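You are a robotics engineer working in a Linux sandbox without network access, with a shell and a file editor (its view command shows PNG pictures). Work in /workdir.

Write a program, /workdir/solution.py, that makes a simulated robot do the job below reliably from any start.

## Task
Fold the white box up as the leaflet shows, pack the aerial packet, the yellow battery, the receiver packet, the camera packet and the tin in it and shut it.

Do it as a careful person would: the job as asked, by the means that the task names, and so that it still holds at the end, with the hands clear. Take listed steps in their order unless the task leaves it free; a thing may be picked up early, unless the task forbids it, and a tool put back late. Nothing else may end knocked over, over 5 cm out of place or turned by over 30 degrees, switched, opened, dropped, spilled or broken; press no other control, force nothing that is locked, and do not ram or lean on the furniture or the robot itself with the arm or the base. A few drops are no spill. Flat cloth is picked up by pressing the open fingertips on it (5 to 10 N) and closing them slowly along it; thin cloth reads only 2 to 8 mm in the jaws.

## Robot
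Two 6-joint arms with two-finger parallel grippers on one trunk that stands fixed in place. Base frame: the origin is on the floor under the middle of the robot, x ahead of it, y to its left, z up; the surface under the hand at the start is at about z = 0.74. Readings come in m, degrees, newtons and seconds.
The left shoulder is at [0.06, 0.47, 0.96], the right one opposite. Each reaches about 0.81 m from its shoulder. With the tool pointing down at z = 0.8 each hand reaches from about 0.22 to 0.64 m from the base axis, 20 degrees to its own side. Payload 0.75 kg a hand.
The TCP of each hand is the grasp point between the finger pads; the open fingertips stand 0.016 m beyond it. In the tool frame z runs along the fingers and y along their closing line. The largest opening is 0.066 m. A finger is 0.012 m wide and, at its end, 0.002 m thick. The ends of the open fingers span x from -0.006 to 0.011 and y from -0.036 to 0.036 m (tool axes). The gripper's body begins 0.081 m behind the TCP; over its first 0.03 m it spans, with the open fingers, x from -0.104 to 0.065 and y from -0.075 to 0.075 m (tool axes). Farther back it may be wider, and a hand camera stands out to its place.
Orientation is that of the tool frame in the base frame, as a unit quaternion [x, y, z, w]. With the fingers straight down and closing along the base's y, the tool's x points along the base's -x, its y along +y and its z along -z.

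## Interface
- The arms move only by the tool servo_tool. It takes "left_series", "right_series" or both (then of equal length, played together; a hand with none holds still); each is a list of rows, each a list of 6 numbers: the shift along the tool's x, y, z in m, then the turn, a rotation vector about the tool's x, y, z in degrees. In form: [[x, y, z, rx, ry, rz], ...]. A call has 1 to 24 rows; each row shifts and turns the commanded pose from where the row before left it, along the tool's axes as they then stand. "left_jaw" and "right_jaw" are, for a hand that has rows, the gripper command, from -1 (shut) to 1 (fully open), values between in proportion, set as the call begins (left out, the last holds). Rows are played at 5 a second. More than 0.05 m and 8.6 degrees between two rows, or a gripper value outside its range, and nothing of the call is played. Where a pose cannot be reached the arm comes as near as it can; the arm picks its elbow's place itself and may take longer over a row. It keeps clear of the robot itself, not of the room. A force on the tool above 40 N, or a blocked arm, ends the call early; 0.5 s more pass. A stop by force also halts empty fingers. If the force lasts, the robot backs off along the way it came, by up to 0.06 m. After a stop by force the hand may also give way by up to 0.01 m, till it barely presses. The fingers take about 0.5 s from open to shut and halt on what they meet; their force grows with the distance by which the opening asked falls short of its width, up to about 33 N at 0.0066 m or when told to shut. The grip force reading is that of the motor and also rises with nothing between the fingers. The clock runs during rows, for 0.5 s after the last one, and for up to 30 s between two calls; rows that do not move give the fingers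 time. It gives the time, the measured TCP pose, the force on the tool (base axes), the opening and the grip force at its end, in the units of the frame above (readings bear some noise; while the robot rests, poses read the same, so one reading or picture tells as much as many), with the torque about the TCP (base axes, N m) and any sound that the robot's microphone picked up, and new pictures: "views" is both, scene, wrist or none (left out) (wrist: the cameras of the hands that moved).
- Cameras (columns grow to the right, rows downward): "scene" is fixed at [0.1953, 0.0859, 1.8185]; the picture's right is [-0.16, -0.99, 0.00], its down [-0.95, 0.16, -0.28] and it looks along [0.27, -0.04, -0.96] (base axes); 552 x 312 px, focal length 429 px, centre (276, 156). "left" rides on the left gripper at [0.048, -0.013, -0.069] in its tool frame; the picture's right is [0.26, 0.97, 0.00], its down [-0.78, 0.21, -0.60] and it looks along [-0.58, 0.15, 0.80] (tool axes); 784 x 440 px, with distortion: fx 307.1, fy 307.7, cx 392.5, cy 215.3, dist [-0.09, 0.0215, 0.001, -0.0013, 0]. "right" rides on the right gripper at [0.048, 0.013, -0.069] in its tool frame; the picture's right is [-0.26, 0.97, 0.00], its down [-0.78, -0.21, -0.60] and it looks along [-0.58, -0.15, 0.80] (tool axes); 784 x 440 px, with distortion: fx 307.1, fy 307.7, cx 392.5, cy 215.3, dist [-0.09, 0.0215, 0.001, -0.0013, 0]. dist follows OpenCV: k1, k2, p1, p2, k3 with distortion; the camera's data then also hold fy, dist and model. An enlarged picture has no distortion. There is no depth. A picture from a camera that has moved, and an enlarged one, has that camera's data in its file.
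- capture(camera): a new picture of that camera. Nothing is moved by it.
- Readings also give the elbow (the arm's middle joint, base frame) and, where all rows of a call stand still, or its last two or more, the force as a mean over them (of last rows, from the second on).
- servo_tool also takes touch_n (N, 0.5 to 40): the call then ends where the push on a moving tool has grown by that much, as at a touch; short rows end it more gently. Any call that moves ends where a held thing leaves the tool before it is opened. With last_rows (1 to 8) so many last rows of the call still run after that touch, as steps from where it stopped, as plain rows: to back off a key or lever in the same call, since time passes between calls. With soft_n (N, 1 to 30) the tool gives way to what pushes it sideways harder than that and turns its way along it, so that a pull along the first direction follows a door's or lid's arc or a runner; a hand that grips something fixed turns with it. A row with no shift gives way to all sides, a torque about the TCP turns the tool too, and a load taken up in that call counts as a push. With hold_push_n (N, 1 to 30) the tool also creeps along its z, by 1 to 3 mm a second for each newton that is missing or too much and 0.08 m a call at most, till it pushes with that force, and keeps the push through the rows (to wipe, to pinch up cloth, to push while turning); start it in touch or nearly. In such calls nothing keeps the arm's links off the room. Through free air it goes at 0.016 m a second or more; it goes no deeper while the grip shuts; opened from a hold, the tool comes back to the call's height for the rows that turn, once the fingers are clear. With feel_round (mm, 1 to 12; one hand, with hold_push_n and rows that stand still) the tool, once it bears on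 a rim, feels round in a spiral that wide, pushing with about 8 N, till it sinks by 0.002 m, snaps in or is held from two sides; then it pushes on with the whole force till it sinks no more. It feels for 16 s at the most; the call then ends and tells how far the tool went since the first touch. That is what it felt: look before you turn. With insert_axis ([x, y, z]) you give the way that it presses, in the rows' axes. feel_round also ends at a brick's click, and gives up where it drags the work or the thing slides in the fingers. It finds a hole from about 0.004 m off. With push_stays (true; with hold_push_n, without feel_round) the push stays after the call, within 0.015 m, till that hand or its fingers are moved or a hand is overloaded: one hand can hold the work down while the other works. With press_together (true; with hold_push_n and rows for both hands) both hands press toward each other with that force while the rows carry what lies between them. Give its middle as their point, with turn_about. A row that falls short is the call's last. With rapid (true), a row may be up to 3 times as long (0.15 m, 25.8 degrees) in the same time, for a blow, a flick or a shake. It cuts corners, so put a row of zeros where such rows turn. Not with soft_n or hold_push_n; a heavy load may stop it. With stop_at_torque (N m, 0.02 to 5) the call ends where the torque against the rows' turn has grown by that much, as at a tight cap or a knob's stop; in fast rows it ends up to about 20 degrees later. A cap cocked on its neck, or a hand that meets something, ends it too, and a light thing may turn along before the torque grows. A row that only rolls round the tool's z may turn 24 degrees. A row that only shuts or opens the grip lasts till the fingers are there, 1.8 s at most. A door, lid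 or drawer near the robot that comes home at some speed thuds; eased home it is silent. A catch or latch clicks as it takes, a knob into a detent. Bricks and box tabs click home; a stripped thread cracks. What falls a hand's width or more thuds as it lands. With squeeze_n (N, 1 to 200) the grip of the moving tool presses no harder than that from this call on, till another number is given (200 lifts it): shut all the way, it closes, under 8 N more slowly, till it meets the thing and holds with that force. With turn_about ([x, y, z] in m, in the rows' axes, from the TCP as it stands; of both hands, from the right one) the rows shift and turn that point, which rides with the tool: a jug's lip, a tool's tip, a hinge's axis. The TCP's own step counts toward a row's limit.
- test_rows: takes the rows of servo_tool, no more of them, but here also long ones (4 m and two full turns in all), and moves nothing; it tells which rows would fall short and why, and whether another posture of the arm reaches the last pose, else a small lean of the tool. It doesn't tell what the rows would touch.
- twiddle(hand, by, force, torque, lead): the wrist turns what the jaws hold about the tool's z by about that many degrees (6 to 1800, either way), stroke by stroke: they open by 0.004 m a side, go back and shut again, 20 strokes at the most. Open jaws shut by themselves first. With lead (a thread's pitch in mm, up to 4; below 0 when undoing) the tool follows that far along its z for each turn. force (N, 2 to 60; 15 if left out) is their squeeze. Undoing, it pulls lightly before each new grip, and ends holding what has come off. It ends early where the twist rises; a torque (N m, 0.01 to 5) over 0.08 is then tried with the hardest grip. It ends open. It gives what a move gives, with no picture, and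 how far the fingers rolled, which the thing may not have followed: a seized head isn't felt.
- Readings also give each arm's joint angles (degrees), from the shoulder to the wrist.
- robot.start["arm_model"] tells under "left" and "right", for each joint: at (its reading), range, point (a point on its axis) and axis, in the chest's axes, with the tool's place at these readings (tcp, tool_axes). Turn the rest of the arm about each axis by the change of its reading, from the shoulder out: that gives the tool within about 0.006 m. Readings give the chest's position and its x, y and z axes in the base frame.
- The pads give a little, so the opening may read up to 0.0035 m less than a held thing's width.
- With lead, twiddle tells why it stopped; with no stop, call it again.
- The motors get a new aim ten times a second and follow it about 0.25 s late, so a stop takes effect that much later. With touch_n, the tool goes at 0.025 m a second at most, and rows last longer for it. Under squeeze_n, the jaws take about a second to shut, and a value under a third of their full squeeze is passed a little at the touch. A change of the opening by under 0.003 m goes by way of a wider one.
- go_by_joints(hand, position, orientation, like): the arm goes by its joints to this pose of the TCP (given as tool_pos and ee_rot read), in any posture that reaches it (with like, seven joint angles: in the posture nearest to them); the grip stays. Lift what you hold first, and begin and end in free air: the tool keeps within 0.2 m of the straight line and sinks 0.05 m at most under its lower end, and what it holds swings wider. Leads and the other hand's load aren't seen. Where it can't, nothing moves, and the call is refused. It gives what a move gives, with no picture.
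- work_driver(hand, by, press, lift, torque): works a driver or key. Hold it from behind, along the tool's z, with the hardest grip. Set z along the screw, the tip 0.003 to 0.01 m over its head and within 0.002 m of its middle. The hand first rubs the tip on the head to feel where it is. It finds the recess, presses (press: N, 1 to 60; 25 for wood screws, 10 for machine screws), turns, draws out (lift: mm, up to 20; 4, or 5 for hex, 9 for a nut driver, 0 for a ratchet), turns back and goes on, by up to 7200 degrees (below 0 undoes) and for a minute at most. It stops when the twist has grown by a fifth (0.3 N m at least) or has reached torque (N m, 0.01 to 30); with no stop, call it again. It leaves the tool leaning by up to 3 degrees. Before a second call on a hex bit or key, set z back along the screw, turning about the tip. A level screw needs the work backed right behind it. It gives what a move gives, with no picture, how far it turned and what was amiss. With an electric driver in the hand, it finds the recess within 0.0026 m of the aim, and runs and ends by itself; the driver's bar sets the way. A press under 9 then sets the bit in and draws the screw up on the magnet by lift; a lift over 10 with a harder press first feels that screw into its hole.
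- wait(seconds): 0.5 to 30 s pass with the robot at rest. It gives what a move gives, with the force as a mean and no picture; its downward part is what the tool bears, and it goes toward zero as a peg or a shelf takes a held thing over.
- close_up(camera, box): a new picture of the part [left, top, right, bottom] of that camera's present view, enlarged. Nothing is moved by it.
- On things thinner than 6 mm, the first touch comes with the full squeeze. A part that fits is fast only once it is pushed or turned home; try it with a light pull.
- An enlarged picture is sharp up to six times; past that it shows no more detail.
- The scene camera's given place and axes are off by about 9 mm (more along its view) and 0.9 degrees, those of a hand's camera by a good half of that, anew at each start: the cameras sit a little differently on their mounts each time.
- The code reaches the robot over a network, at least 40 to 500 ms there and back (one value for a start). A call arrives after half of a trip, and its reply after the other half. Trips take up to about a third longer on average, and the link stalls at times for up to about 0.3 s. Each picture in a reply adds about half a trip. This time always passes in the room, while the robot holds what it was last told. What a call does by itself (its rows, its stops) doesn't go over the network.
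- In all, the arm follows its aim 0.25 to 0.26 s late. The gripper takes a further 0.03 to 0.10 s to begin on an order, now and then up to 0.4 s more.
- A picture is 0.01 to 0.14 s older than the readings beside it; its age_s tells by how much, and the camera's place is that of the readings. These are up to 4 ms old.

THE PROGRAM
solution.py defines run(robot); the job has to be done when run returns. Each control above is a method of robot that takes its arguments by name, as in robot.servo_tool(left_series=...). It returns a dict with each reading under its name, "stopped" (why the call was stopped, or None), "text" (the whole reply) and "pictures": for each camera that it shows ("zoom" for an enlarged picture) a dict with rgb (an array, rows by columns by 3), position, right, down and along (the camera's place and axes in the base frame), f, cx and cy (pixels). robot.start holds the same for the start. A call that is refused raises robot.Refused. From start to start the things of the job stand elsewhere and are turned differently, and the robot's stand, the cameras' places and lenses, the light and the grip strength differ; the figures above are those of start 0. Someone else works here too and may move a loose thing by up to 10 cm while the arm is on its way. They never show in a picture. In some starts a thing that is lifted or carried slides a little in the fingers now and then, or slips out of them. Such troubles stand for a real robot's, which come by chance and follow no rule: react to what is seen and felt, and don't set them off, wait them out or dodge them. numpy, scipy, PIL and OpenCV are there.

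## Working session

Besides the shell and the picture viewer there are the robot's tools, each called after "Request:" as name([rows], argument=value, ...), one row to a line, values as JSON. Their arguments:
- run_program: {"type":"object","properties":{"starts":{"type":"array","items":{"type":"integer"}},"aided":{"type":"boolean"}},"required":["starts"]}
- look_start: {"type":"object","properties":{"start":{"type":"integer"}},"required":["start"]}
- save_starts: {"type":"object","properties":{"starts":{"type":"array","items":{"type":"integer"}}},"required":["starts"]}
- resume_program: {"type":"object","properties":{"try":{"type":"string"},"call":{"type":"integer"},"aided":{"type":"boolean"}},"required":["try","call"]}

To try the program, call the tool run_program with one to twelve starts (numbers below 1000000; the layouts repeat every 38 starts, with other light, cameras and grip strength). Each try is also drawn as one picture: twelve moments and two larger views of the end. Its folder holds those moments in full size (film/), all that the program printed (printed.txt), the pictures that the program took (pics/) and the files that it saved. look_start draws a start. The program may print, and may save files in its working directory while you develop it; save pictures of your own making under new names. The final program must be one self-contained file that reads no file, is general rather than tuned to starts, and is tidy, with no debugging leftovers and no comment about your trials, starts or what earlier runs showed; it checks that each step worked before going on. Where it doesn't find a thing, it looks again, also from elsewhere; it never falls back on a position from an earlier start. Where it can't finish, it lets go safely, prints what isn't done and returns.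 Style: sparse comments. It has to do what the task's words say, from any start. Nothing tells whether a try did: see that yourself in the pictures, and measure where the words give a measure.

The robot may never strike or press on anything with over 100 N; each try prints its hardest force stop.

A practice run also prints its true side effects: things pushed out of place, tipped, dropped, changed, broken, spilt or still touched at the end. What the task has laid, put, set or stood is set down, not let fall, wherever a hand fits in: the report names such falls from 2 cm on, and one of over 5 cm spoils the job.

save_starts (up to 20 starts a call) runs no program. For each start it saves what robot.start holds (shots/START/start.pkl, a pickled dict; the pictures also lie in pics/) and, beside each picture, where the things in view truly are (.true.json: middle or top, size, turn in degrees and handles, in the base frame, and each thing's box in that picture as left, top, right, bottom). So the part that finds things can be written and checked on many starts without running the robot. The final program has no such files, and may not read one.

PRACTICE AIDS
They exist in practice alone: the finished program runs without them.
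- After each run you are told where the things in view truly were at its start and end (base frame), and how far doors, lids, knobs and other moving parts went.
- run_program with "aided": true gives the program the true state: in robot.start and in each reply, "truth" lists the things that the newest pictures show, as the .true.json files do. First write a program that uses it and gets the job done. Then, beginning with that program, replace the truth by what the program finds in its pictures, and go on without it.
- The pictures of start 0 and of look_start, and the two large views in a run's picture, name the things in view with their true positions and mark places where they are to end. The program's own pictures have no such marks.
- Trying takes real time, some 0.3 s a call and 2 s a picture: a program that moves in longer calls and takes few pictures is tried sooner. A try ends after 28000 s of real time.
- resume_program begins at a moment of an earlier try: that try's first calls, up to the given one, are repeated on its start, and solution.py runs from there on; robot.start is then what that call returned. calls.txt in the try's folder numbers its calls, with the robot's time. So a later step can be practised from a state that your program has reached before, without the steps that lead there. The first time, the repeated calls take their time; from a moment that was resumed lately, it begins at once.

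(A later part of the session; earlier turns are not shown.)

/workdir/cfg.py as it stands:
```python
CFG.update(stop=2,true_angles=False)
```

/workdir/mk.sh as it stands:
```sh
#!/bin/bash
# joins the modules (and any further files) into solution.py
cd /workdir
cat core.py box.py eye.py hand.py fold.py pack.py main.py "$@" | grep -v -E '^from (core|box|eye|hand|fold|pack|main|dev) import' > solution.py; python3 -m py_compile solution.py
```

Request:
run_program(starts=[39], aided=true)

```text
start 39: the program ran to its end; ended at 236 s after 187 calls; force stops 0; side effects: none; picture: runs/065_start39/film.png
truly, at the start (base frame, m): white box middle [0.346, -0.079, 0.741], turned 25.0 degrees; aerial packet middle [0.379, 0.455, 0.751], turned 0.0 degrees; white box inside top [0.345, -0.078, 0.743], turned 25.0 degrees; yellow battery middle [0.522, -0.29, 0.75], turned 83.0 degrees; receiver packet middle [0.281, 0.438, 0.75], turned 110.0 degrees; camera packet middle [0.395, 0.263, 0.751], turned 1.0 degrees; tin middle [0.373, -0.332, 0.751], turned -180.0 degrees; white box right lid wing middle [0.362, 0.159, 0.741], turned to 0.0 degrees (shut 90.0, open 0.0); white box left side middle [0.232, -0.132, 0.741], turned to 0.0 degrees (shut 90.0, open 0.0); white box lid flap middle [0.218, 0.195, 0.741], turned to 0.0 degrees (shut 90.0, open 0.0); white box left back ear middle [0.188, -0.037, 0.741], turned to 0.0 degrees (shut 90.0, open 0.0); white box back wall middle [0.301, 0.017, 0.741], turned to -0.0 degrees (shut 90.0, open 0.0); white box lid middle [0.259, 0.108, 0.741], turned to 0.0 degrees (shut 90.0, open 0.0); white box right back ear middle [0.415, 0.069, 0.741], turned to 0.0 degrees (shut 90.0, open 0.0); white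 box left front ear middle [0.277, -0.23, 0.741], turned to -0.0 degrees (shut 90.0, open 0.0); white box front wall middle [0.39, -0.175, 0.741], turned to -0.0 degrees (shut 90.0, open 0.0)
truly, at the end (base frame, m): white box middle [0.346, -0.079, 0.741], turned 25.0 degrees; aerial packet middle [0.379, 0.455, 0.751], turned 0.0 degrees; white box inside top [0.345, -0.078, 0.743], turned 25.0 degrees; yellow battery middle [0.515, -0.347, 0.75], turned -21.0 degrees; receiver packet middle [0.281, 0.438, 0.75], turned 110.0 degrees; camera packet middle [0.407, 0.336, 0.751], turned -57.0 degrees; tin middle [0.373, -0.405, 0.751], turned 139.0 degrees; white box inner wall middle [0.413, -0.224, 0.741], turned to -0.0 degrees (shut 90.0, open 0.0); white box wall top middle [0.402, -0.2, 0.741], turned to -0.0 degrees (shut 90.0, open 0.0); white box left front ear middle [0.277, -0.23, 0.741], turned to -0.0 degrees (shut 90.0, open 0.0); white box front wall middle [0.39, -0.175, 0.741], turned to -0.0 degrees (shut 90.0, open 0.0); white box right lid wing middle [0.362, 0.159, 0.741], turned to 0.0 degrees (shut 90.0, open 0.0); white box lid flap middle [0.218, 0.195, 0.741], turned to 0.0 degrees (shut 90.0, open 0.0); white box left side middle [0.232, -0.132, 0.741], turned to 0.0 degrees (shut 90.0, open 0.0); white box lid middle [0.259, 0.108, 0.741], turned to 0.0 degrees (shut 90.0, open 0.0); white box right back ear middle [0.415, 0.069, 0.741], turned to 0.0 degrees (shut 90.0, open 0.0)
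truly, parts that move: white box right lid wing turns from 90 (shut) to 0 (open) degrees: 0 at the start, 0 to 0 on the way, 0 at the end; white box left side turns from 90 (shut) to 0 (open) degrees: 0 at the start, 0 to 0 on the way, 0 at the end; white box lid flap turns from 90 (shut) to 0 (open) degrees: 0 at the start, 0 to 0 on the way, 0 at the end; white box left back ear turns from 90 (shut) to 0 (open) degrees: 0 at the start, 0 to 0 on the way, 0 at the end; white box back wall turns from 90 (shut) to 0 (open) degrees: -0 at the start, -0 to -0 on the way, -0 at the end; white box lid turns from 90 (shut) to 0 (open) degrees: 0 at the start, 0 to 0 on the way, 0 at the end; white box right back ear turns from 90 (shut) to 0 (open) degrees: 0 at the start, 0 to 0 on the way, 0 at the end; white box left front ear turns from 90 (shut) to 0 (open) degrees: -0 at the start, -0 to -0 on the way, -0 at the end
 184 DONE t=232
```

```bash
cd /workdir && echo "CFG.update(stop=None,true_angles=False)" > cfg.py && ./mk.sh dev.py
```

```text
(no output)
```

Request:
run_program(starts=[66,70,50,46,69,39,43,64,71,62,58,51], aided=true)

```text
start 66: the program ran to its end; ended at 1598 s after 874 calls; force stops 0; side effects: none; picture: runs/066_start66/film.png
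truly, at the start (base frame, m): white box middle [0.385, 0.031, 0.741], turned 26.0 degrees; aerial packet middle [0.695, 0.252, 0.751], turned -23.0 degrees; white box inside top [0.384, 0.032, 0.743], turned 26.0 degrees; yellow battery middle [0.336, -0.283, 0.75], turned 81.0 degrees; receiver packet middle [0.488, 0.345, 0.75], turned -115.0 degrees; camera packet middle [0.368, 0.457, 0.751], turned 69.0 degrees; tin middle [0.551, -0.391, 0.751], turned -18.0 degrees; white box inner wall middle [0.455, -0.113, 0.741], turned to -0.0 degrees (shut 90.0, open 0.0); white box wall top middle [0.443, -0.089, 0.741], turned to -0.0 degrees (shut 90.0, open 0.0); white box back wall middle [0.339, 0.126, 0.741], turned to -0.0 degrees (shut 90.0, open 0.0); white box front wall middle [0.431, -0.065, 0.741], turned to -0.0 degrees (shut 90.0, open 0.0); white box right back ear middle [0.452, 0.18, 0.741], turned to 0.0 degrees (shut 90.0, open 0.0); white box left front ear middle [0.319, -0.121, 0.741], turned to -0.0 degrees (shut 90.0, open 0.0); white box lid middle [0.295, 0.217, 0.741], turned to -0.0 degrees (shut 90.0, open 0.0); white box right lid wing middle [0.398, 0.269, 0.741], turned to 0.0 degrees (shut 90.0, open 0.0); white box right side middle [0.498, 0.085, 0.741], turned to 0.0 degrees (shut 90.0, open 0.0)
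truly, at the end (base frame, m): white box middle [0.414, -0.06, 0.741], turned -1.0 degrees; white box inside top [0.414, -0.059, 0.743], turned -1.0 degrees; tin middle [0.469, -0.02, 0.754], turned 55.0 degrees; white box wall top middle [0.412, -0.139, 0.79], turned to 80.4 degrees (shut 90.0, open 0.0); white box front wall middle [0.412, -0.142, 0.766], turned to 89.5 degrees (shut 90.0, open 0.0); white box inner wall middle [0.412, -0.135, 0.767], turned to 98.6 degrees (shut 90.0, open 0.0); white box lid flap middle [0.412, -0.131, 0.763], turned to 85.1 degrees (shut 90.0, open 0.0); white box lid middle [0.414, -0.054, 0.786], turned to 94.7 degrees (shut 90.0, open 0.0); white box left side middle [0.312, -0.058, 0.766], turned to 89.6 degrees (shut 90.0, open 0.0); white box right lid wing middle [0.51, -0.058, 0.768], turned to 94.6 degrees (shut 90.0, open 0.0); white box back wall middle [0.416, 0.022, 0.766], turned to 87.8 degrees (shut 90.0, open 0.0); white box right side middle [0.516, -0.063, 0.766], turned to 89.6 degrees (shut 90.0, open 0.0); white box right back ear middle [0.49, 0.016, 0.766], turned to 90.1 degrees (shut 90.0, open 0.0); leaflet middle [0.697, -0.026, 0.873], turned -92.0 degrees
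truly, parts that move: white box inner wall turns from 90 (shut) to 0 (open) degrees: -0 at the start, -0.7 to 114.7 on the way, 98.6 at the end; white box wall top turns from 90 (shut) to 0 (open) degrees: -0 at the start, -0.7 to 98.8 on the way, 80.4 at the end; white box back wall turns from 90 (shut) to 0 (open) degrees: -0 at the start, -0.1 to 90.7 on the way, 87.8 at the end; white box front wall turns from 90 (shut) to 0 (open) degrees: -0 at the start, -0 to 91.6 on the way, 89.5 at the end; white box right back ear turns from 90 (shut) to 0 (open) degrees: 0 at the start, -23.5 to 162.8 on the way, 90.1 at the end; white box left front ear turns from 90 (shut) to 0 (open) degrees: -0 at the start, -22.4 to 161.4 on the way, 89.6 at the end; white box lid turns from 90 (shut) to 0 (open) degrees: -0 at the start, -0.3 to 94.7 on the way, 94.7 at the end; white box right lid wing turns from 90 (shut) to 0 (open) degrees: 0 at the start, 0 to 161.4 on the way, 94.6 at the end
 873 DONE t=1596

start 70: the program ran to its end; ended at 1338 s after 941 calls; force stops 0; side effects: none; picture: runs/066_start70/film.png
truly, at the start (base frame, m): white box middle [0.351, -0.106, 0.741], turned 11.0 degrees; aerial packet middle [0.307, 0.334, 0.751], turned 102.0 degrees; white box inside top [0.351, -0.105, 0.743], turned 11.0 degrees; yellow battery middle [0.541, -0.366, 0.75], turned -165.0 degrees; receiver packet middle [0.472, 0.387, 0.75], turned 141.0 degrees; camera packet middle [0.439, 0.257, 0.751], turned -18.0 degrees; tin middle [0.447, -0.544, 0.751], turned 39.0 degrees; white box lid middle [0.31, 0.096, 0.741], turned to 0.0 degrees (shut 90.0, open 0.0); white box lid flap middle [0.291, 0.19, 0.741], turned to 0.0 degrees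 (shut 90.0, open 0.0); white box right lid wing middle [0.423, 0.122, 0.741], turned to 0.0 degrees (shut 90.0, open 0.0); white box back wall middle [0.33, -0.003, 0.741], turned to -0.0 degrees (shut 90.0, open 0.0); white box left lid wing middle [0.197, 0.076, 0.741], turned to 0.0 degrees (shut 90.0, open 0.0); white box right back ear middle [0.453, 0.022, 0.741], turned to 0.0 degrees (shut 90.0, open 0.0); white box left side middle [0.228, -0.131, 0.741], turned to 0.0 degrees (shut 90.0, open 0.0); white box left back ear middle [0.207, -0.028, 0.741], turned to 0.0 degrees (shut 90.0, open 0.0); white box left front ear middle [0.249, -0.236, 0.741], turned to -0.0 degrees (shut 90.0, open 0.0)
truly, at the end (base frame, m): white box middle [0.392, -0.064, 0.741], turned -1.0 degrees; white box inside top [0.392, -0.062, 0.743], turned -1.0 degrees; tin middle [0.448, -0.023, 0.754], turned 132.0 degrees; white box wall top middle [0.39, -0.142, 0.79], turned to 81.2 degrees (shut 90.0, open 0.0); white box front wall middle [0.39, -0.146, 0.766], turned to 89.5 degrees (shut 90.0, open 0.0); white box inner wall middle [0.39, -0.139, 0.767], turned to 97.9 degrees (shut 90.0, open 0.0); white box lid flap middle [0.39, -0.134, 0.763], turned to 85.0 degrees (shut 90.0, open 0.0); white box lid middle [0.392, -0.057, 0.786], turned to 94.8 degrees (shut 90.0, open 0.0); white box left side middle [0.29, -0.062, 0.766], turned to 89.6 degrees (shut 90.0, open 0.0); white box right lid wing middle [0.488, -0.061, 0.768], turned to 92.0 degrees (shut 90.0, open 0.0); white box right side middle [0.493, -0.066, 0.766], turned to 89.6 degrees (shut 90.0, open 0.0); white box back wall middle [0.394, 0.019, 0.766], turned to 87.7 degrees (shut 90.0, open 0.0);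 white box right back ear middle [0.468, 0.013, 0.766], turned to 89.9 degrees (shut 90.0, open 0.0); leaflet middle [0.652, -0.079, 0.873], turned -104.0 degrees; parcel middle [0.693, 0.38, 0.815], turned -86.0 degrees
truly, parts that move: white box lid turns from 90 (shut) to 0 (open) degrees: 0 at the start, -0.3 to 94.8 on the way, 94.8 at the end; white box lid flap turns from 90 (shut) to 0 (open) degrees: 0 at the start, -0.1 to 110.7 on the way, 85 at the end; white box right lid wing turns from 90 (shut) to 0 (open) degrees: 0 at the start, 0 to 157.8 on the way, 92 at the end; white box back wall turns from 90 (shut) to 0 (open) degrees: -0 at the start, -0.1 to 90.6 on the way, 87.7 at the end; white box left lid wing turns from 90 (shut) to 0 (open) degrees: 0 at the start, 0 to 154.7 on the way, 90.3 at the end; white box right back ear turns from 90 (shut) to 0 (open) degrees: 0 at the start, -23.1 to 162.8 on the way, 89.9 at the end; white box left side turns from 90 (shut) to 0 (open) degrees: 0 at the start, 0 to 144.4 on the way, 89.6 at the end; white box left back ear turns from 90 (shut) to 0 (open) degrees: 0 at the start, -23 to 162.7 on the way, 91.5 at the end
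 940 DONE t=1336

start 50: the program ran to its end; ended at 1301 s after 917 calls; force stops 0; side effects: none; picture: runs/066_start50/film.png
truly, at the start (base frame, m): white box middle [0.401, -0.135, 0.741], turned 21.0 degrees; aerial packet middle [0.642, 0.19, 0.751], turned -4.0 degrees; white box inside top [0.401, -0.133, 0.743], turned 21.0 degrees; yellow battery middle [0.506, -0.478, 0.75], turned 127.0 degrees; receiver packet middle [0.517, 0.181, 0.75], turned 164.0 degrees; camera packet middle [0.292, 0.287, 0.751], turned -144.0 degrees; tin middle [0.42, -0.388, 0.751], turned -104.0 degrees; white box left front ear middle [0.323, -0.28, 0.741], turned to -0.0 degrees (shut 90.0, open 0.0); white box left side middle [0.284, -0.18, 0.741], turned to 0.0 degrees (shut 90.0, open 0.0); white box front wall middle [0.44, -0.233, 0.741], turned to -0.0 degrees (shut 90.0, open 0.0); white box lid middle [0.326, 0.058, 0.741], turned to 0.0 degrees (shut 90.0, open 0.0); white box wall top middle [0.45, -0.259, 0.741], turned to -0.0 degrees (shut 90.0, open 0.0); white box inner wall middle [0.46, -0.284, 0.741], turned to -0.0 degrees (shut 90.0, open 0.0); white box right lid wing middle [0.433, 0.102, 0.741], turned to 0.0 degrees (shut 90.0, open 0.0); white box lid flap middle [0.291, 0.147, 0.741], turned to 0.0 degrees (shut 90.0, open 0.0); white box back wall middle [0.363, -0.036, 0.741], turned to -0.0 degrees (shut 90.0, open 0.0)
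truly, at the end (base frame, m): white box middle [0.427, -0.059, 0.741], turned -1.0 degrees; white box inside top [0.427, -0.057, 0.743], turned -1.0 degrees; tin middle [0.48, -0.021, 0.754], turned -41.0 degrees; white box wall top middle [0.425, -0.138, 0.79], turned to 82.1 degrees (shut 90.0, open 0.0); white box front wall middle [0.425, -0.141, 0.766], turned to 89.5 degrees (shut 90.0, open 0.0); white box inner wall middle [0.425, -0.134, 0.767], turned to 97.1 degrees (shut 90.0, open 0.0); white box lid flap middle [0.425, -0.129, 0.763], turned to 84.7 degrees (shut 90.0, open 0.0); white box lid middle [0.427, -0.052, 0.786], turned to 94.8 degrees (shut 90.0, open 0.0); white box left side middle [0.325, -0.057, 0.766], turned to 89.6 degrees (shut 90.0, open 0.0); white box back wall middle [0.428, 0.024, 0.766], turned to 87.6 degrees (shut 90.0, open 0.0); white box right lid wing middle [0.523, -0.056, 0.768], turned to 92.3 degrees (shut 90.0, open 0.0); white box right side middle [0.528, -0.061, 0.766], turned to 89.6 degrees (shut 90.0, open 0.0); white box right back ear middle [0.503, 0.018, 0.766], turned to 89.8 degrees (shut 90.0, open 0.0); leaflet middle [0.721, -0.091, 0.873], turned -102.0 degrees; parcel middle [0.748, 0.379, 0.815], turned -84.0 degrees
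truly, parts that move: white box left front ear turns from 90 (shut) to 0 (open) degrees: -0 at the start, -8.9 to 164.8 on the way, 89.6 at the end; white box left side turns from 90 (shut) to 0 (open) degrees: 0 at the start, 0 to 143.9 on the way, 89.6 at the end; white box front wall turns from 90 (shut) to 0 (open) degrees: -0 at the start, -0 to 90.9 on the way, 89.5 at the end; white box lid turns from 90 (shut) to 0 (open) degrees: 0 at the start, -0.2 to 94.8 on the way, 94.8 at the end; white box wall top turns from 90 (shut) to 0 (open) degrees: -0 at the start, -0.3 to 98.8 on the way, 82.1 at the end; white box inner wall turns from 90 (shut) to 0 (open) degrees: -0 at the start, -0.6 to 110.2 on the way, 97.1 at the end; white box right lid wing turns from 90 (shut) to 0 (open) degrees: 0 at the start, 0 to 158.7 on the way, 92.3 at the end; white box lid flap turns from 90 (shut) to 0 (open) degrees: 0 at the start, -0.1 to 111.3 on the way, 84.7 at the end
 916 DONE t=1299

start 46: the program ran to its end; ended at 1446 s after 889 calls; force stops 1, the hardest at 46 N; side effects: none; picture: runs/066_start46/film.png
truly, at the start (base frame, m): white box middle [0.374, -0.098, 0.741], turned -16.0 degrees; aerial packet middle [0.442, 0.296, 0.751], turned -117.0 degrees; white box inside top [0.374, -0.097, 0.743], turned -16.0 degrees; receiver packet middle [0.575, 0.346, 0.75], turned -71.0 degrees; camera packet middle [0.313, 0.27, 0.751], turned 172.0 degrees; tin middle [0.313, -0.468, 0.751], turned 117.0 degrees; white box right front ear middle [0.465, -0.236, 0.741], turned to -0.0 degrees (shut 90.0, open 0.0); white box front wall middle [0.345, -0.2, 0.741], turned to -0.0 degrees (shut 90.0, open 0.0); white box wall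 top middle [0.338, -0.227, 0.741], turned to -0.0 degrees (shut 90.0, open 0.0); white box inner wall middle [0.33, -0.253, 0.741], turned to -0.0 degrees (shut 90.0, open 0.0); white box right side middle [0.495, -0.133, 0.741], turned to 0.0 degrees (shut 90.0, open 0.0); white box left lid wing middle [0.319, 0.134, 0.741], turned to 0.0 degrees (shut 90.0, open 0.0); white box left back ear middle [0.281, 0.037, 0.741], turned to 0.0 degrees (shut 90.0, open 0.0); white box lid middle [0.43, 0.1, 0.741], turned to 0.0 degrees (shut 90.0, open 0.0); white box back wall middle [0.402, 0.003, 0.741], turned to -0.0 degrees (shut 90.0, open 0.0); white box lid flap middle [0.456, 0.193, 0.741], turned to 0.0 degrees (shut 90.0, open 0.0)
truly, at the end (base frame, m): white box middle [0.4, -0.068, 0.741], turned 0.0 degrees; white box inside top [0.4, -0.066, 0.743], turned 0.0 degrees; tin middle [0.454, -0.028, 0.754], turned -153.0 degrees; white box wall top middle [0.399, -0.146, 0.79], turned to 80.7 degrees (shut 90.0, open 0.0); white box front wall middle [0.399, -0.15, 0.766], turned to 89.5 degrees (shut 90.0, open 0.0); white box inner wall middle [0.399, -0.143, 0.767], turned to 98.7 degrees (shut 90.0, open 0.0); white box lid flap middle [0.399, -0.138, 0.763], turned to 84.6 degrees (shut 90.0, open 0.0); white box lid middle [0.4, -0.061, 0.786], turned to 94.7 degrees (shut 90.0, open 0.0); white box left side middle [0.298, -0.067, 0.766], turned to 89.6 degrees (shut 90.0, open 0.0); white box back wall middle [0.4, 0.015, 0.766], turned to 87.7 degrees (shut 90.0, open 0.0); white box right lid wing middle [0.496, -0.064, 0.768], turned to 93.6 degrees (shut 90.0, open 0.0); white box right side middle [0.501, -0.069, 0.766], turned to 89.6 degrees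 (shut 90.0, open 0.0); white box right back ear middle [0.475, 0.01, 0.766], turned to 89.9 degrees (shut 90.0, open 0.0); leaflet middle [0.675, -0.084, 0.873], turned -98.0 degrees
truly, parts that move: white box right front ear turns from 90 (shut) to 0 (open) degrees: -0 at the start, -25.9 to 162.1 on the way, 89.6 at the end; white box front wall turns from 90 (shut) to 0 (open) degrees: -0 at the start, -0 to 90.8 on the way, 89.5 at the end; white box wall top turns from 90 (shut) to 0 (open) degrees: -0 at the start, -0.2 to 99.1 on the way, 80.7 at the end; white box inner wall turns from 90 (shut) to 0 (open) degrees: -0 at the start, -0 to 110.3 on the way, 98.7 at the end; white box right side turns from 90 (shut) to 0 (open) degrees: 0 at the start, 0 to 145.5 on the way, 89.6 at the end; white box left lid wing turns from 90 (shut) to 0 (open) degrees: 0 at the start, 0 to 157.5 on the way, 92.2 at the end; white box left back ear turns from 90 (shut) to 0 (open) degrees: 0 at the start, -20.1 to 161.6 on the way, 89.4 at the end; white box lid turns from 90 (shut) to 0 (open) degrees: 0 at the start, -0.3 to 94.7 on the way, 94.7 at the end
 888 DONE t=1444

start 69: the program ran to its end; ended at 1254 s after 890 calls; force stops 0; side effects: none; picture: runs/066_start69/film.png
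truly, at the start (base frame, m): white box middle [0.322, -0.138, 0.741], turned 11.0 degrees; aerial packet middle [0.302, 0.449, 0.751], turned -11.0 degrees; white box inside top [0.322, -0.137, 0.743], turned 11.0 degrees; yellow battery middle [0.504, -0.417, 0.75], turned 165.0 degrees; receiver packet middle [0.443, 0.185, 0.75], turned 58.0 degrees; camera packet middle [0.53, 0.22, 0.751], turned -149.0 degrees; tin middle [0.535, -0.273, 0.751], turned 83.0 degrees; white box front wall middle [0.343, -0.242, 0.741], turned to -0.0 degrees (shut 90.0, open 0.0); white box right side middle [0.446, -0.114, 0.741], turned to 0.0 degrees (shut 90.0, open 0.0); white box wall top middle [0.348, -0.269, 0.741], turned to -0.0 degrees (shut 90.0, open 0.0); white box right front ear middle [0.466, -0.219, 0.741], turned to -0.0 degrees (shut 90.0, open 0.0); white box inner wall middle [0.353, -0.295, 0.741], turned to -0.0 degrees (shut 90.0, open 0.0); white box back wall middle [0.302, -0.034, 0.741], turned to -0.0 degrees (shut 90.0, open 0.0); white box right back ear middle [0.425, -0.011, 0.741], turned to 0.0 degrees (shut 90.0, open 0.0); white box left side middle [0.199, -0.162, 0.741], turned to 0.0 degrees (shut 90.0, open 0.0); white box right lid wing middle [0.395, 0.089, 0.741], turned to 0.0 degrees (shut 90.0, open 0.0)
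truly, at the end (base frame, m): white box middle [0.404, -0.064, 0.741], turned -2.0 degrees; white box inside top [0.404, -0.063, 0.743], turned -2.0 degrees; tin middle [0.461, -0.024, 0.754], turned 107.0 degrees; white box wall top middle [0.401, -0.143, 0.79], turned to 80.5 degrees (shut 90.0, open 0.0); white box front wall middle [0.401, -0.146, 0.766], turned to 89.5 degrees (shut 90.0, open 0.0); white box inner wall middle [0.401, -0.139, 0.767], turned to 98.5 degrees (shut 90.0, open 0.0); white box lid flap middle [0.402, -0.134, 0.763], turned to 84.9 degrees (shut 90.0, open 0.0); white box lid middle [0.404, -0.057, 0.786], turned to 94.8 degrees (shut 90.0, open 0.0); white box left side middle [0.302, -0.061, 0.766], turned to 89.6 degrees (shut 90.0, open 0.0); white box left lid wing middle [0.307, -0.057, 0.768], turned to 91.3 degrees (shut 90.0, open 0.0); white box right lid wing middle [0.5, -0.062, 0.768], turned to 93.1 degrees (shut 90.0, open 0.0); white box right side middle [0.505, -0.067, 0.766], turned to 89.6 degrees (shut 90.0, open 0.0); white box back wall middle [0.406, 0.018, 0.766], turned to 87.6 degrees (shut 90.0, open 0.0); white box right back ear middle [0.48, 0.012, 0.766], turned to 89.9 degrees (shut 90.0, open 0.0); parcel middle [0.743, 0.38, 0.815], turned -86.0 degrees; leaflet middle [0.712, -0.059, 0.873], turned -91.0 degrees
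truly, parts that move: white box front wall turns from 90 (shut) to 0 (open) degrees: -0 at the start, -0 to 90.8 on the way, 89.5 at the end; white box right side turns from 90 (shut) to 0 (open) degrees: 0 at the start, 0 to 145.5 on the way, 89.6 at the end; white box wall top turns from 90 (shut) to 0 (open) degrees: -0 at the start, -0.4 to 99 on the way, 80.5 at the end; white box right front ear turns from 90 (shut) to 0 (open) degrees: -0 at the start, -26.1 to 164.9 on the way, 89.6 at the end; white box inner wall turns from 90 (shut) to 0 (open) degrees: -0 at the start, -0.3 to 110.1 on the way, 98.5 at the end; white box back wall turns from 90 (shut) to 0 (open) degrees: -0 at the start, -0.1 to 90.6 on the way, 87.6 at the end; white box right back ear turns from 90 (shut) to 0 (open) degrees: 0 at the start, -26.1 to 164.3 on the way, 89.9 at the end; white box left side turns from 90 (shut) to 0 (open) degrees: 0 at the start, 0 to 143.8 on the way, 89.6 at the end
 889 DONE t=1252

start 39: the program ran to its end; ended at 1342 s after 947 calls; force stops 2, the hardest at 40 N; side effects: none; picture: runs/066_start39/film.png
truly, at the start (base frame, m): white box middle [0.346, -0.079, 0.741], turned 25.0 degrees; aerial packet middle [0.379, 0.455, 0.751], turned 0.0 degrees; white box inside top [0.345, -0.078, 0.743], turned 25.0 degrees; yellow battery middle [0.522, -0.29, 0.75], turned 83.0 degrees; receiver packet middle [0.281, 0.438, 0.75], turned 110.0 degrees; camera packet middle [0.395, 0.263, 0.751], turned 1.0 degrees; tin middle [0.373, -0.332, 0.751], turned -180.0 degrees; white box right lid wing middle [0.362, 0.159, 0.741], turned to 0.0 degrees (shut 90.0, open 0.0); white box left side middle [0.232, -0.132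, 0.741], turned to 0.0 degrees (shut 90.0, open 0.0); white box lid flap middle [0.218, 0.195, 0.741], turned to 0.0 degrees (shut 90.0, open 0.0); white box left back ear middle [0.188, -0.037, 0.741], turned to 0.0 degrees (shut 90.0, open 0.0); white box back wall middle [0.301, 0.017, 0.741], turned to -0.0 degrees (shut 90.0, open 0.0); white box lid middle [0.259, 0.108, 0.741], turned to 0.0 degrees (shut 90.0, open 0.0); white box right back ear middle [0.415, 0.069, 0.741], turned to 0.0 degrees (shut 90.0, open 0.0); white box left front ear middle [0.277, -0.23, 0.741], turned to -0.0 degrees (shut 90.0, open 0.0); white box front wall middle [0.39, -0.175, 0.741], turned to -0.0 degrees (shut 90.0, open 0.0)
truly, at the end (base frame, m): white box middle [0.393, -0.069, 0.741], turned -5.0 degrees; white box inside top [0.393, -0.068, 0.743], turned -5.0 degrees; tin middle [0.449, -0.031, 0.754], turned -169.0 degrees; white box wall top middle [0.386, -0.148, 0.79], turned to 80.9 degrees (shut 90.0, open 0.0); white box front wall middle [0.385, -0.151, 0.766], turned to 89.5 degrees (shut 90.0, open 0.0); white box inner wall middle [0.386, -0.144, 0.767], turned to 98.2 degrees (shut 90.0, open 0.0); white box lid flap middle [0.387, -0.139, 0.763], turned to 84.8 degrees (shut 90.0, open 0.0); white box lid middle [0.394, -0.062, 0.786], turned to 94.8 degrees (shut 90.0, open 0.0); white box left side middle [0.292, -0.06, 0.766], turned to 89.6 degrees (shut 90.0, open 0.0); white box left lid wing middle [0.298, -0.056, 0.768], turned to 94.0 degrees (shut 90.0, open 0.0); white box right lid wing middle [0.489, -0.074, 0.768], turned to 93.7 degrees (shut 90.0, open 0.0); white box right side middle [0.494, -0.079, 0.766], turned to 89.6 degrees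 (shut 90.0, open 0.0); white box back wall middle [0.401, 0.013, 0.766], turned to 87.6 degrees (shut 90.0, open 0.0); white box right back ear middle [0.475, 0.001, 0.766], turned to 89.6 degrees (shut 90.0, open 0.0); parcel middle [0.693, 0.43, 0.815], turned -86.0 degrees; leaflet middle [0.675, -0.001, 0.873], turned -81.0 degrees
truly, parts that move: white box right lid wing turns from 90 (shut) to 0 (open) degrees: 0 at the start, 0 to 160.8 on the way, 93.7 at the end; white box left side turns from 90 (shut) to 0 (open) degrees: 0 at the start, 0 to 143.5 on the way, 89.6 at the end; white box lid flap turns from 90 (shut) to 0 (open) degrees: 0 at the start, -0.1 to 110.7 on the way, 84.8 at the end; white box left back ear turns from 90 (shut) to 0 (open) degrees: 0 at the start, -20.7 to 161.9 on the way, 89.8 at the end; white box back wall turns from 90 (shut) to 0 (open) degrees: -0 at the start, -0.1 to 90.6 on the way, 87.6 at the end; white box lid turns from 90 (shut) to 0 (open) degrees: 0 at the start, -0.3 to 94.8 on the way, 94.8 at the end; white box right back ear turns from 90 (shut) to 0 (open) degrees: 0 at the start, -39.4 to 161.8 on the way, 89.6 at the end; white box left front ear turns from 90 (shut) to 0 (open) degrees: -0 at the start, -20.7 to 158.4 on the way, 89.6 at the end
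 946 DONE t=1340

start 43: the program ran to its end; ended at 1266 s after 841 calls; force stops 0; side effects: none; picture: runs/066_start43/film.png
truly, at the start (base frame, m): white box middle [0.38, 0.049, 0.741], turned 0.0 degrees; aerial packet middle [0.41, 0.491, 0.751], turned 1.0 degrees; white box inside top [0.38, 0.051, 0.743], turned 0.0 degrees; yellow battery middle [0.355, -0.265, 0.75], turned 160.0 degrees; receiver packet middle [0.634, 0.43, 0.75], turned -98.0 degrees; camera packet middle [0.463, 0.415, 0.751], turned 157.0 degrees; tin middle [0.563, -0.208, 0.751], turned -25.0 degrees; white box wall top middle [0.379, -0.084, 0.741], turned to -0.0 degrees (shut 90.0, open 0.0); white box front wall middle [0.379, -0.056, 0.741], turned to -0.0 degrees (shut 90.0, open 0.0); white box inner wall middle [0.378, -0.111, 0.741], turned to -0.0 degrees (shut 90.0, open 0.0); white box left front ear middle [0.253, -0.057, 0.741], turned to -0.0 degrees (shut 90.0, open 0.0); white box left side middle [0.254, 0.051, 0.741], turned to 0.0 degrees (shut 90.0, open 0.0); white box right front ear middle [0.504, -0.059, 0.741], turned to -0.0 degrees (shut 90.0, open 0.0); white box lid middle [0.382, 0.256, 0.741], turned to 0.0 degrees (shut 90.0, open 0.0); white box right side middle [0.505, 0.048, 0.741], turned to 0.0 degrees (shut 90.0, open 0.0); white box back wall middle [0.381, 0.155, 0.741], turned to -0.0 degrees (shut 90.0, open 0.0)
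truly, at the end (base frame, m): white box middle [0.416, -0.059, 0.741], turned -2.0 degrees; white box inside top [0.417, -0.057, 0.743], turned -2.0 degrees; tin middle [0.472, -0.02, 0.754], turned 3.0 degrees; white box wall top middle [0.414, -0.137, 0.79], turned to 81.6 degrees (shut 90.0, open 0.0); white box front wall middle [0.414, -0.14, 0.766], turned to 89.5 degrees (shut 90.0, open 0.0); white box inner wall middle [0.414, -0.133, 0.767], turned to 97.5 degrees (shut 90.0, open 0.0); white box lid flap middle [0.414, -0.129, 0.764], turned to 85.2 degrees (shut 90.0, open 0.0); white box lid middle [0.417, -0.052, 0.786], turned to 94.5 degrees (shut 90.0, open 0.0); white box left side middle [0.315, -0.056, 0.766], turned to 89.6 degrees (shut 90.0, open 0.0); white box back wall middle [0.419, 0.024, 0.766], turned to 87.8 degrees (shut 90.0, open 0.0); white box right lid wing middle [0.513, -0.057, 0.768], turned to 93.2 degrees (shut 90.0, open 0.0); white box right side middle [0.518, -0.062, 0.766], turned to 89.6 degrees (shut 90.0, open 0.0); white box right back ear middle [0.493, 0.017, 0.766], turned to 90.1 degrees (shut 90.0, open 0.0); leaflet middle [0.739, -0.088, 0.873], turned -91.0 degrees
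truly, parts that move: white box wall top turns from 90 (shut) to 0 (open) degrees: -0 at the start, -0.1 to 98.7 on the way, 81.6 at the end; white box front wall turns from 90 (shut) to 0 (open) degrees: -0 at the start, -0 to 90.9 on the way, 89.5 at the end; white box inner wall turns from 90 (shut) to 0 (open) degrees: -0 at the start, -0.1 to 110.3 on the way, 97.5 at the end; white box left front ear turns from 90 (shut) to 0 (open) degrees: -0 at the start, -23.2 to 162.9 on the way, 89.6 at the end; white box left side turns from 90 (shut) to 0 (open) degrees: 0 at the start, 0 to 144.4 on the way, 89.6 at the end; white box right front ear turns from 90 (shut) to 0 (open) degrees: -0 at the start, -25 to 162.3 on the way, 89.6 at the end; white box lid turns from 90 (shut) to 0 (open) degrees: 0 at the start, -0.3 to 94.5 on the way, 94.5 at the end; white box right side turns from 90 (shut) to 0 (open) degrees: 0 at the start, 0 to 145.2 on the way, 89.6 at the end
 840 DONE t=1264

start 64: the program ran to its end; ended at 1530 s after 959 calls; force stops 0; side effects: none; picture: runs/066_start64/film.png
truly, at the start (base frame, m): white box middle [0.294, -0.151, 0.741], turned -22.0 degrees; aerial packet middle [0.472, 0.209, 0.751], turned 12.0 degrees; white box inside top [0.294, -0.149, 0.743], turned -22.0 degrees; yellow battery middle [0.441, -0.319, 0.75], turned -111.0 degrees; receiver packet middle [0.291, 0.215, 0.75], turned -5.0 degrees; camera packet middle [0.357, 0.326, 0.751], turned 90.0 degrees; tin middle [0.381, -0.508, 0.751], turned -109.0 degrees; white box lid middle [0.371, 0.041, 0.741], turned to 0.0 degrees (shut 90.0, open 0.0); white box left lid wing middle [0.265, 0.087, 0.741], turned to 0.0 degrees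 (shut 90.0, open 0.0); white box lid flap middle [0.406, 0.13, 0.741], turned to 0.0 degrees (shut 90.0, open 0.0); white box back wall middle [0.333, -0.053, 0.741], turned to -0.0 degrees (shut 90.0, open 0.0); white box right lid wing middle [0.479, 0.0, 0.741], turned to 0.0 degrees (shut 90.0, open 0.0); white box left back ear middle [0.216, -0.006, 0.741], turned to 0.0 degrees (shut 90.0, open 0.0); white box right back ear middle [0.449, -0.1, 0.741], turned to 0.0 degrees (shut 90.0, open 0.0); white box right front ear middle [0.37, -0.297, 0.741], turned to -0.0 degrees (shut 90.0, open 0.0); white box right side middle [0.41, -0.198, 0.741], turned to 0.0 degrees (shut 90.0, open 0.0)
truly, at the end (base frame, m): white box middle [0.392, -0.065, 0.741], turned -1.0 degrees; white box inside top [0.392, -0.064, 0.743], turned -1.0 degrees; tin middle [0.447, -0.026, 0.754], turned -6.0 degrees; white box wall top middle [0.391, -0.144, 0.79], turned to 82.9 degrees (shut 90.0, open 0.0); white box front wall middle [0.391, -0.147, 0.766], turned to 89.4 degrees (shut 90.0, open 0.0); white box inner wall middle [0.391, -0.14, 0.767], turned to 96.1 degrees (shut 90.0, open 0.0); white box lid flap middle [0.391, -0.136, 0.763], turned to 85.0 degrees (shut 90.0, open 0.0); white box lid middle [0.393, -0.059, 0.786], turned to 94.8 degrees (shut 90.0, open 0.0); white box left side middle [0.291, -0.063, 0.766], turned to 89.6 degrees (shut 90.0, open 0.0); white box left lid wing middle [0.296, -0.059, 0.768], turned to 91.9 degrees (shut 90.0, open 0.0); white box right lid wing middle [0.488, -0.063, 0.768], turned to 94.4 degrees (shut 90.0, open 0.0); white box right side middle [0.494, -0.068, 0.766], turned to 89.6 degrees (shut 90.0, open 0.0);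 leaflet middle [0.629, -0.155, 0.873], turned -87.0 degrees; white box back wall middle [0.394, 0.017, 0.766], turned to 87.7 degrees (shut 90.0, open 0.0); white box right back ear middle [0.469, 0.011, 0.766], turned to 90.0 degrees (shut 90.0, open 0.0); parcel middle [0.693, 0.38, 0.815], turned -86.0 degrees
truly, parts that move: white box lid turns from 90 (shut) to 0 (open) degrees: 0 at the start, -0.3 to 94.8 on the way, 94.8 at the end; white box left lid wing turns from 90 (shut) to 0 (open) degrees: 0 at the start, 0 to 157.4 on the way, 91.9 at the end; white box lid flap turns from 90 (shut) to 0 (open) degrees: 0 at the start, -0.1 to 110.3 on the way, 85 at the end; white box back wall turns from 90 (shut) to 0 (open) degrees: -0 at the start, -0.1 to 90.6 on the way, 87.7 at the end; white box right lid wing turns from 90 (shut) to 0 (open) degrees: 0 at the start, 0 to 161.7 on the way, 94.4 at the end; white box left back ear turns from 90 (shut) to 0 (open) degrees: 0 at the start, -23.3 to 161.5 on the way, 90 at the end; white box right back ear turns from 90 (shut) to 0 (open) degrees: 0 at the start, -27.9 to 161.3 on the way, 90 at the end; white box right front ear turns from 90 (shut) to 0 (open) degrees: -0 at the start, -27.9 to 162.9 on the way, 89.6 at the end
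 958 DONE t=1528

start 71: the program ran to its end; ended at 1261 s after 875 calls; force stops 0; side effects: none; picture: runs/066_start71/film.png
truly, at the start (base frame, m): white box middle [0.468, -0.106, 0.741], turned 37.0 degrees; aerial packet middle [0.567, 0.172, 0.751], turned 43.0 degrees; white box inside top [0.467, -0.105, 0.743], turned 37.0 degrees; yellow battery middle [0.334, -0.473, 0.75], turned 159.0 degrees; receiver packet middle [0.339, 0.286, 0.75], turned -27.0 degrees; camera packet middle [0.605, 0.072, 0.751], turned -84.0 degrees; tin middle [0.299, -0.583, 0.751], turned -25.0 degrees; white box left front ear middle [0.434, -0.268, 0.741], turned to -0.0 degrees (shut 90.0, open 0.0); white box left side middle [0.368, -0.182, 0.741], turned to 0.0 degrees (shut 90.0, open 0.0); white box wall top middle [0.549, -0.212, 0.741], turned to -0.0 degrees (shut 90.0, open 0.0); white box front wall middle [0.532, -0.19, 0.741], turned to -0.0 degrees (shut 90.0, open 0.0); white box inner wall middle [0.565, -0.233, 0.741], turned to -0.0 degrees (shut 90.0, open 0.0); white box lid middle [0.343, 0.058, 0.741], turned to 0.0 degrees (shut 90.0, open 0.0); white box lid flap middle [0.285, 0.134, 0.741], turned to 0.0 degrees (shut 90.0, open 0.0); white box right lid wing middle [0.433, 0.13, 0.741], turned to 0.0 degrees (shut 90.0, open 0.0); white box back wall middle [0.404, -0.022, 0.741], turned to -0.0 degrees (shut 90.0, open 0.0)
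truly, at the end (base frame, m): white box middle [0.407, -0.067, 0.741], turned -2.0 degrees; white box inside top [0.407, -0.065, 0.743], turned -2.0 degrees; white box wall top middle [0.404, -0.145, 0.79], turned to 81.6 degrees (shut 90.0, open 0.0); white box front wall middle [0.404, -0.149, 0.766], turned to 89.5 degrees (shut 90.0, open 0.0); white box inner wall middle [0.405, -0.142, 0.767], turned to 98.1 degrees (shut 90.0, open 0.0); white box lid flap middle [0.405, -0.137, 0.765], turned to 84.8 degrees (shut 90.0, open 0.0); white box lid middle [0.407, -0.06, 0.787], turned to 94.3 degrees (shut 90.0, open 0.0); white box left side middle [0.305, -0.063, 0.766], turned to 89.5 degrees (shut 90.0, open 0.0); white box right lid wing middle [0.503, -0.066, 0.768], turned to 93.3 degrees (shut 90.0, open 0.0); white box back wall middle [0.41, 0.016, 0.766], turned to 87.6 degrees (shut 90.0, open 0.0); white box right back ear middle [0.485, 0.009, 0.766], turned to 89.9 degrees (shut 90.0, open 0.0)
truly, parts that move: white box left front ear turns from 90 (shut) to 0 (open) degrees: -0 at the start, -25 to 161 on the way, 89.6 at the end; white box left side turns from 90 (shut) to 0 (open) degrees: 0 at the start, 0 to 145.1 on the way, 89.5 at the end; white box wall top turns from 90 (shut) to 0 (open) degrees: -0 at the start, -0.2 to 98.7 on the way, 81.6 at the end; white box front wall turns from 90 (shut) to 0 (open) degrees: -0 at the start, -0 to 90.7 on the way, 89.5 at the end; white box inner wall turns from 90 (shut) to 0 (open) degrees: -0 at the start, -0 to 112.4 on the way, 98.1 at the end; white box lid turns from 90 (shut) to 0 (open) degrees: 0 at the start, -0.2 to 94.3 on the way, 94.3 at the end; white box lid flap turns from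 90 (shut) to 0 (open) degrees: 0 at the start, -0.1 to 109.4 on the way, 84.8 at the end; white box right lid wing turns from 90 (shut) to 0 (open) degrees: 0 at the start, 0 to 160.1 on the way, 93.3 at the end
 874 DONE t=1260

start 62: the program ran to its end; ended at 1346 s after 1002 calls; force stops 0; side effects: none; picture: runs/066_start62/film.png
truly, at the start (base frame, m): white box middle [0.412, -0.004, 0.741], turned 156.0 degrees; aerial packet middle [0.514, 0.416, 0.751], turned -180.0 degrees; white box inside top [0.411, -0.006, 0.743], turned 156.0 degrees; yellow battery middle [0.54, -0.279, 0.75], turned 3.0 degrees; receiver packet middle [0.35, 0.418, 0.75], turned -70.0 degrees; camera packet middle [0.561, 0.234, 0.751], turned 0.0 degrees; tin middle [0.528, -0.368, 0.751], turned -152.0 degrees; white box right front ear middle [0.342, 0.145, 0.741], turned to -0.0 degrees (shut 90.0, open 0.0); white box right back ear middle [0.254, -0.048, 0.741], turned to 0.0 degrees (shut 90.0, open 0.0); white box right side middle [0.297, 0.048, 0.741], turned to 0.0 degrees (shut 90.0, open 0.0); white box back wall middle [0.368, -0.101, 0.741], turned to -0.0 degrees (shut 90.0, open 0.0); white box right lid wing middle [0.22, -0.147, 0.741], turned to 0.0 degrees (shut 90.0, open 0.0); white box lid middle [0.326, -0.192, 0.741], turned to 0.0 degrees (shut 90.0, open 0.0); white box front wall middle [0.455, 0.092, 0.741], turned to -0.0 degrees (shut 90.0, open 0.0); white box wall top middle [0.467, 0.117, 0.741], turned to -0.0 degrees (shut 90.0, open 0.0); white box inner wall middle [0.478, 0.141, 0.741], turned to -0.0 degrees (shut 90.0, open 0.0)
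truly, at the end (base frame, m): white box middle [0.404, 0.069, 0.741], turned -177.0 degrees; white box inside top [0.404, 0.067, 0.743], turned -177.0 degrees; white box wall top middle [0.4, 0.148, 0.79], turned to 80.1 degrees (shut 90.0, open 0.0); white box front wall middle [0.4, 0.151, 0.766], turned to 89.5 degrees (shut 90.0, open 0.0); white box inner wall middle [0.4, 0.144, 0.767], turned to 98.9 degrees (shut 90.0, open 0.0); white box lid flap middle [0.4, 0.139, 0.763], turned to 84.9 degrees (shut 90.0, open 0.0); white box lid middle [0.404, 0.062, 0.786], turned to 94.9 degrees (shut 90.0, open 0.0); white box right side middle [0.302, 0.064, 0.766], turned to 89.6 degrees (shut 90.0, open 0.0); white box right lid wing middle [0.307, 0.06, 0.768], turned to 90.6 degrees (shut 90.0, open 0.0); white box left lid wing middle [0.5, 0.069, 0.768], turned to 94.0 degrees (shut 90.0, open 0.0); white box left side middle [0.505, 0.074, 0.766], turned to 89.6 degrees (shut 90.0, open 0.0); white box back wall middle [0.408, -0.013, 0.766], turned to 87.6 degrees (shut 90.0, open 0.0); leaflet middle [0.758, -0.121, 0.873], turned -98.0 degrees
truly, parts that move: white box right front ear turns from 90 (shut) to 0 (open) degrees: -0 at the start, -24.7 to 164.2 on the way, 89.6 at the end; white box right back ear turns from 90 (shut) to 0 (open) degrees: 0 at the start, -24.7 to 163.8 on the way, 89.8 at the end; white box right side turns from 90 (shut) to 0 (open) degrees: 0 at the start, 0 to 145 on the way, 89.6 at the end; white box back wall turns from 90 (shut) to 0 (open) degrees: -0 at the start, -0.1 to 90.6 on the way, 87.6 at the end; white box right lid wing turns from 90 (shut) to 0 (open) degrees: 0 at the start, 0 to 155.3 on the way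, 90.6 at the end; white box lid turns from 90 (shut) to 0 (open) degrees: 0 at the start, -0.2 to 94.9 on the way, 94.9 at the end; white box front wall turns from 90 (shut) to 0 (open) degrees: -0 at the start, -0 to 90.8 on the way, 89.5 at the end; white box wall top turns from 90 (shut) to 0 (open) degrees: -0 at the start, -0.4 to 98.7 on the way, 80.1 at the end
1001 DONE t=1344

start 58: the program ran to its end; ended at 1377 s after 920 calls; force stops 0; side effects: none; picture: runs/066_start58/film.png
truly, at the start (base frame, m): white box middle [0.342, -0.096, 0.741], turned 26.0 degrees; aerial packet middle [0.391, 0.242, 0.751], turned -58.0 degrees; white box inside top [0.341, -0.094, 0.743], turned 26.0 degrees; yellow battery middle [0.442, -0.307, 0.75], turned -167.0 degrees; receiver packet middle [0.296, 0.43, 0.75], turned 128.0 degrees; camera packet middle [0.288, 0.289, 0.751], turned 160.0 degrees; tin middle [0.53, -0.382, 0.751], turned 85.0 degrees; white box right lid wing middle [0.354, 0.143, 0.741], turned to 0.0 degrees (shut 90.0, open 0.0); white box lid middle [0.252, 0.09, 0.741], turned to -0.0 degrees (shut 90.0, open 0.0); white box right back ear middle [0.409, 0.054, 0.741], turned to 0.0 degrees (shut 90.0, open 0.0); white box back wall middle [0.296, -0.001, 0.741], turned to -0.0 degrees (shut 90.0, open 0.0); white box lid flap middle [0.21, 0.176, 0.741], turned to 0.0 degrees (shut 90.0, open 0.0); white box front wall middle [0.388, -0.191, 0.741], turned to -0.0 degrees (shut 90.0, open 0.0); white box right side middle [0.455, -0.041, 0.741], turned to 0.0 degrees (shut 90.0, open 0.0); white box wall top middle [0.4, -0.215, 0.741], turned to -0.0 degrees (shut 90.0, open 0.0); white box left side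 middle [0.229, -0.151, 0.741], turned to 0.0 degrees (shut 90.0, open 0.0)
truly, at the end (base frame, m): white box middle [0.408, -0.062, 0.741], turned -4.0 degrees; white box inside top [0.408, -0.06, 0.743], turned -4.0 degrees; tin middle [0.466, -0.021, 0.754], turned 166.0 degrees; white box wall top middle [0.402, -0.14, 0.79], turned to 80.2 degrees (shut 90.0, open 0.0); white box front wall middle [0.402, -0.144, 0.766], turned to 89.5 degrees (shut 90.0, open 0.0); white box inner wall middle [0.403, -0.136, 0.767], turned to 98.8 degrees (shut 90.0, open 0.0); white box lid flap middle [0.403, -0.132, 0.763], turned to 84.9 degrees (shut 90.0, open 0.0); white box lid middle [0.408, -0.055, 0.786], turned to 94.9 degrees (shut 90.0, open 0.0); white box left side middle [0.306, -0.055, 0.766], turned to 89.6 degrees (shut 90.0, open 0.0); white box left lid wing middle [0.312, -0.051, 0.768], turned to 93.0 degrees (shut 90.0, open 0.0); white box right lid wing middle [0.504, -0.064, 0.768], turned to 93.9 degrees (shut 90.0, open 0.0); white box right side middle [0.509, -0.069, 0.766], turned to 89.6 degrees (shut 90.0, open 0.0); white box back wall middle [0.413, 0.021, 0.766], turned to 87.6 degrees (shut 90.0, open 0.0); white box right back ear middle [0.488, 0.011, 0.766], turned to 89.8 degrees (shut 90.0, open 0.0); leaflet middle [0.679, 0.038, 0.873], turned -86.0 degrees; parcel middle [0.743, 0.43, 0.815], turned -86.0 degrees
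truly, parts that move: white box right lid wing turns from 90 (shut) to 0 (open) degrees: 0 at the start, 0 to 160.9 on the way, 93.9 at the end; white box lid turns from 90 (shut) to 0 (open) degrees: -0 at the start, -0.3 to 94.9 on the way, 94.9 at the end; white box right back ear turns from 90 (shut) to 0 (open) degrees: 0 at the start, -26.4 to 161.1 on the way, 89.8 at the end; white box back wall turns from 90 (shut) to 0 (open) degrees: -0 at the start, -0.1 to 90.6 on the way, 87.6 at the end; white box lid flap turns from 90 (shut) to 0 (open) degrees: 0 at the start, -0.1 to 110.8 on the way, 84.9 at the end; white box front wall turns from 90 (shut) to 0 (open) degrees: -0 at the start, -0 to 91.5 on the way, 89.5 at the end; white box right side turns from 90 (shut) to 0 (open) degrees: 0 at the start, 0 to 145.7 on the way, 89.6 at the end; white box wall top turns from 90 (shut) to 0 (open) degrees: -0 at the start, -0.2 to 98.2 on the way, 80.2 at the end
 568   TRACK FAILED
 571   TRACK FAILED
 919 DONE t=1375

start 51: the program ran to its end; ended at 1163 s after 823 calls; force stops 0; side effects: camera packet was let fall 5 cm into its place; picture: runs/066_start51/film.png
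truly, at the start (base frame, m): white box middle [0.358, 0.034, 0.741], turned 1.0 degrees; aerial packet middle [0.31, 0.456, 0.751], turned -83.0 degrees; white box inside top [0.358, 0.036, 0.743], turned 1.0 degrees; yellow battery middle [0.54, -0.193, 0.75], turned -65.0 degrees; receiver packet middle [0.563, 0.361, 0.75], turned 23.0 degrees; camera packet middle [0.471, 0.482, 0.751], turned -92.0 degrees; tin middle [0.388, -0.363, 0.751], turned 84.0 degrees; white box lid flap middle [0.351, 0.336, 0.741], turned to 0.0 degrees (shut 90.0, open 0.0); white box lid middle [0.353, 0.24, 0.741], turned to 0.0 degrees (shut 90.0, open 0.0); white box left lid wing middle [0.237, 0.241, 0.741], turned to 0.0 degrees (shut 90.0, open 0.0); white box right lid wing middle [0.468, 0.246, 0.741], turned to 0.0 degrees (shut 90.0, open 0.0); white box back wall middle [0.355, 0.14, 0.741], turned to -0.0 degrees (shut 90.0, open 0.0); white box left front ear middle [0.235, -0.076, 0.741], turned to -0.0 degrees (shut 90.0, open 0.0); white box left back ear middle [0.23, 0.136, 0.741], turned to 0.0 degrees (shut 90.0, open 0.0); white box front wall middle [0.36, -0.072, 0.741], turned to -0.0 degrees (shut 90.0, open 0.0); white box wall top middle [0.361, -0.099, 0.741], turned to -0.0 degrees (shut 90.0, open 0.0)
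truly, at the end (base frame, m): white box middle [0.407, -0.067, 0.741], turned 0.0 degrees; white box inside top [0.407, -0.065, 0.743], turned 0.0 degrees; tin middle [0.463, -0.027, 0.754], turned 110.0 degrees; white box wall top middle [0.407, -0.145, 0.79], turned to 81.0 degrees (shut 90.0, open 0.0); white box front wall middle [0.407, -0.148, 0.766], turned to 89.5 degrees (shut 90.0, open 0.0); white box inner wall middle [0.407, -0.141, 0.767], turned to 98.1 degrees (shut 90.0, open 0.0); white box lid flap middle [0.407, -0.137, 0.763], turned to 84.9 degrees (shut 90.0, open 0.0); white box lid middle [0.407, -0.06, 0.786], turned to 94.8 degrees (shut 90.0, open 0.0); white box left side middle [0.305, -0.067, 0.766], turned to 89.6 degrees (shut 90.0, open 0.0); white box left lid wing middle [0.31, -0.063, 0.768], turned to 90.8 degrees (shut 90.0, open 0.0); white box right lid wing middle [0.503, -0.061, 0.768], turned to 92.8 degrees (shut 90.0, open 0.0); white box right side middle [0.508, -0.066, 0.766], turned to 89.6 degrees (shut 90.0, open 0.0); white box back wall middle [0.406, 0.016, 0.766], turned to 87.6 degrees (shut 90.0, open 0.0); white box right back ear middle [0.481, 0.012, 0.766], turned to 89.8 degrees (shut 90.0, open 0.0); leaflet middle [0.7, 0.003, 0.873], turned -87.0 degrees
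truly, parts that move: white box lid flap turns from 90 (shut) to 0 (open) degrees: 0 at the start, -0.1 to 109.5 on the way, 84.9 at the end; white box lid turns from 90 (shut) to 0 (open) degrees: 0 at the start, -0.3 to 94.8 on the way, 94.8 at the end; white box left lid wing turns from 90 (shut) to 0 (open) degrees: 0 at the start, 0 to 155.6 on the way, 90.8 at the end; white box right lid wing turns from 90 (shut) to 0 (open) degrees: 0 at the start, 0 to 159 on the way, 92.8 at the end; white box back wall turns from 90 (shut) to 0 (open) degrees: -0 at the start, -0.1 to 90.5 on the way, 87.6 at the end; white box left front ear turns from 90 (shut) to 0 (open) degrees: -0 at the start, -23 to 161.5 on the way, 89.6 at the end; white box left back ear turns from 90 (shut) to 0 (open) degrees: 0 at the start, -23 to 162.9 on the way, 89.8 at the end; white box front wall turns from 90 (shut) to 0 (open) degrees: -0 at the start, -0 to 90.8 on the way, 89.5 at the end
 822 DONE t=1161
```

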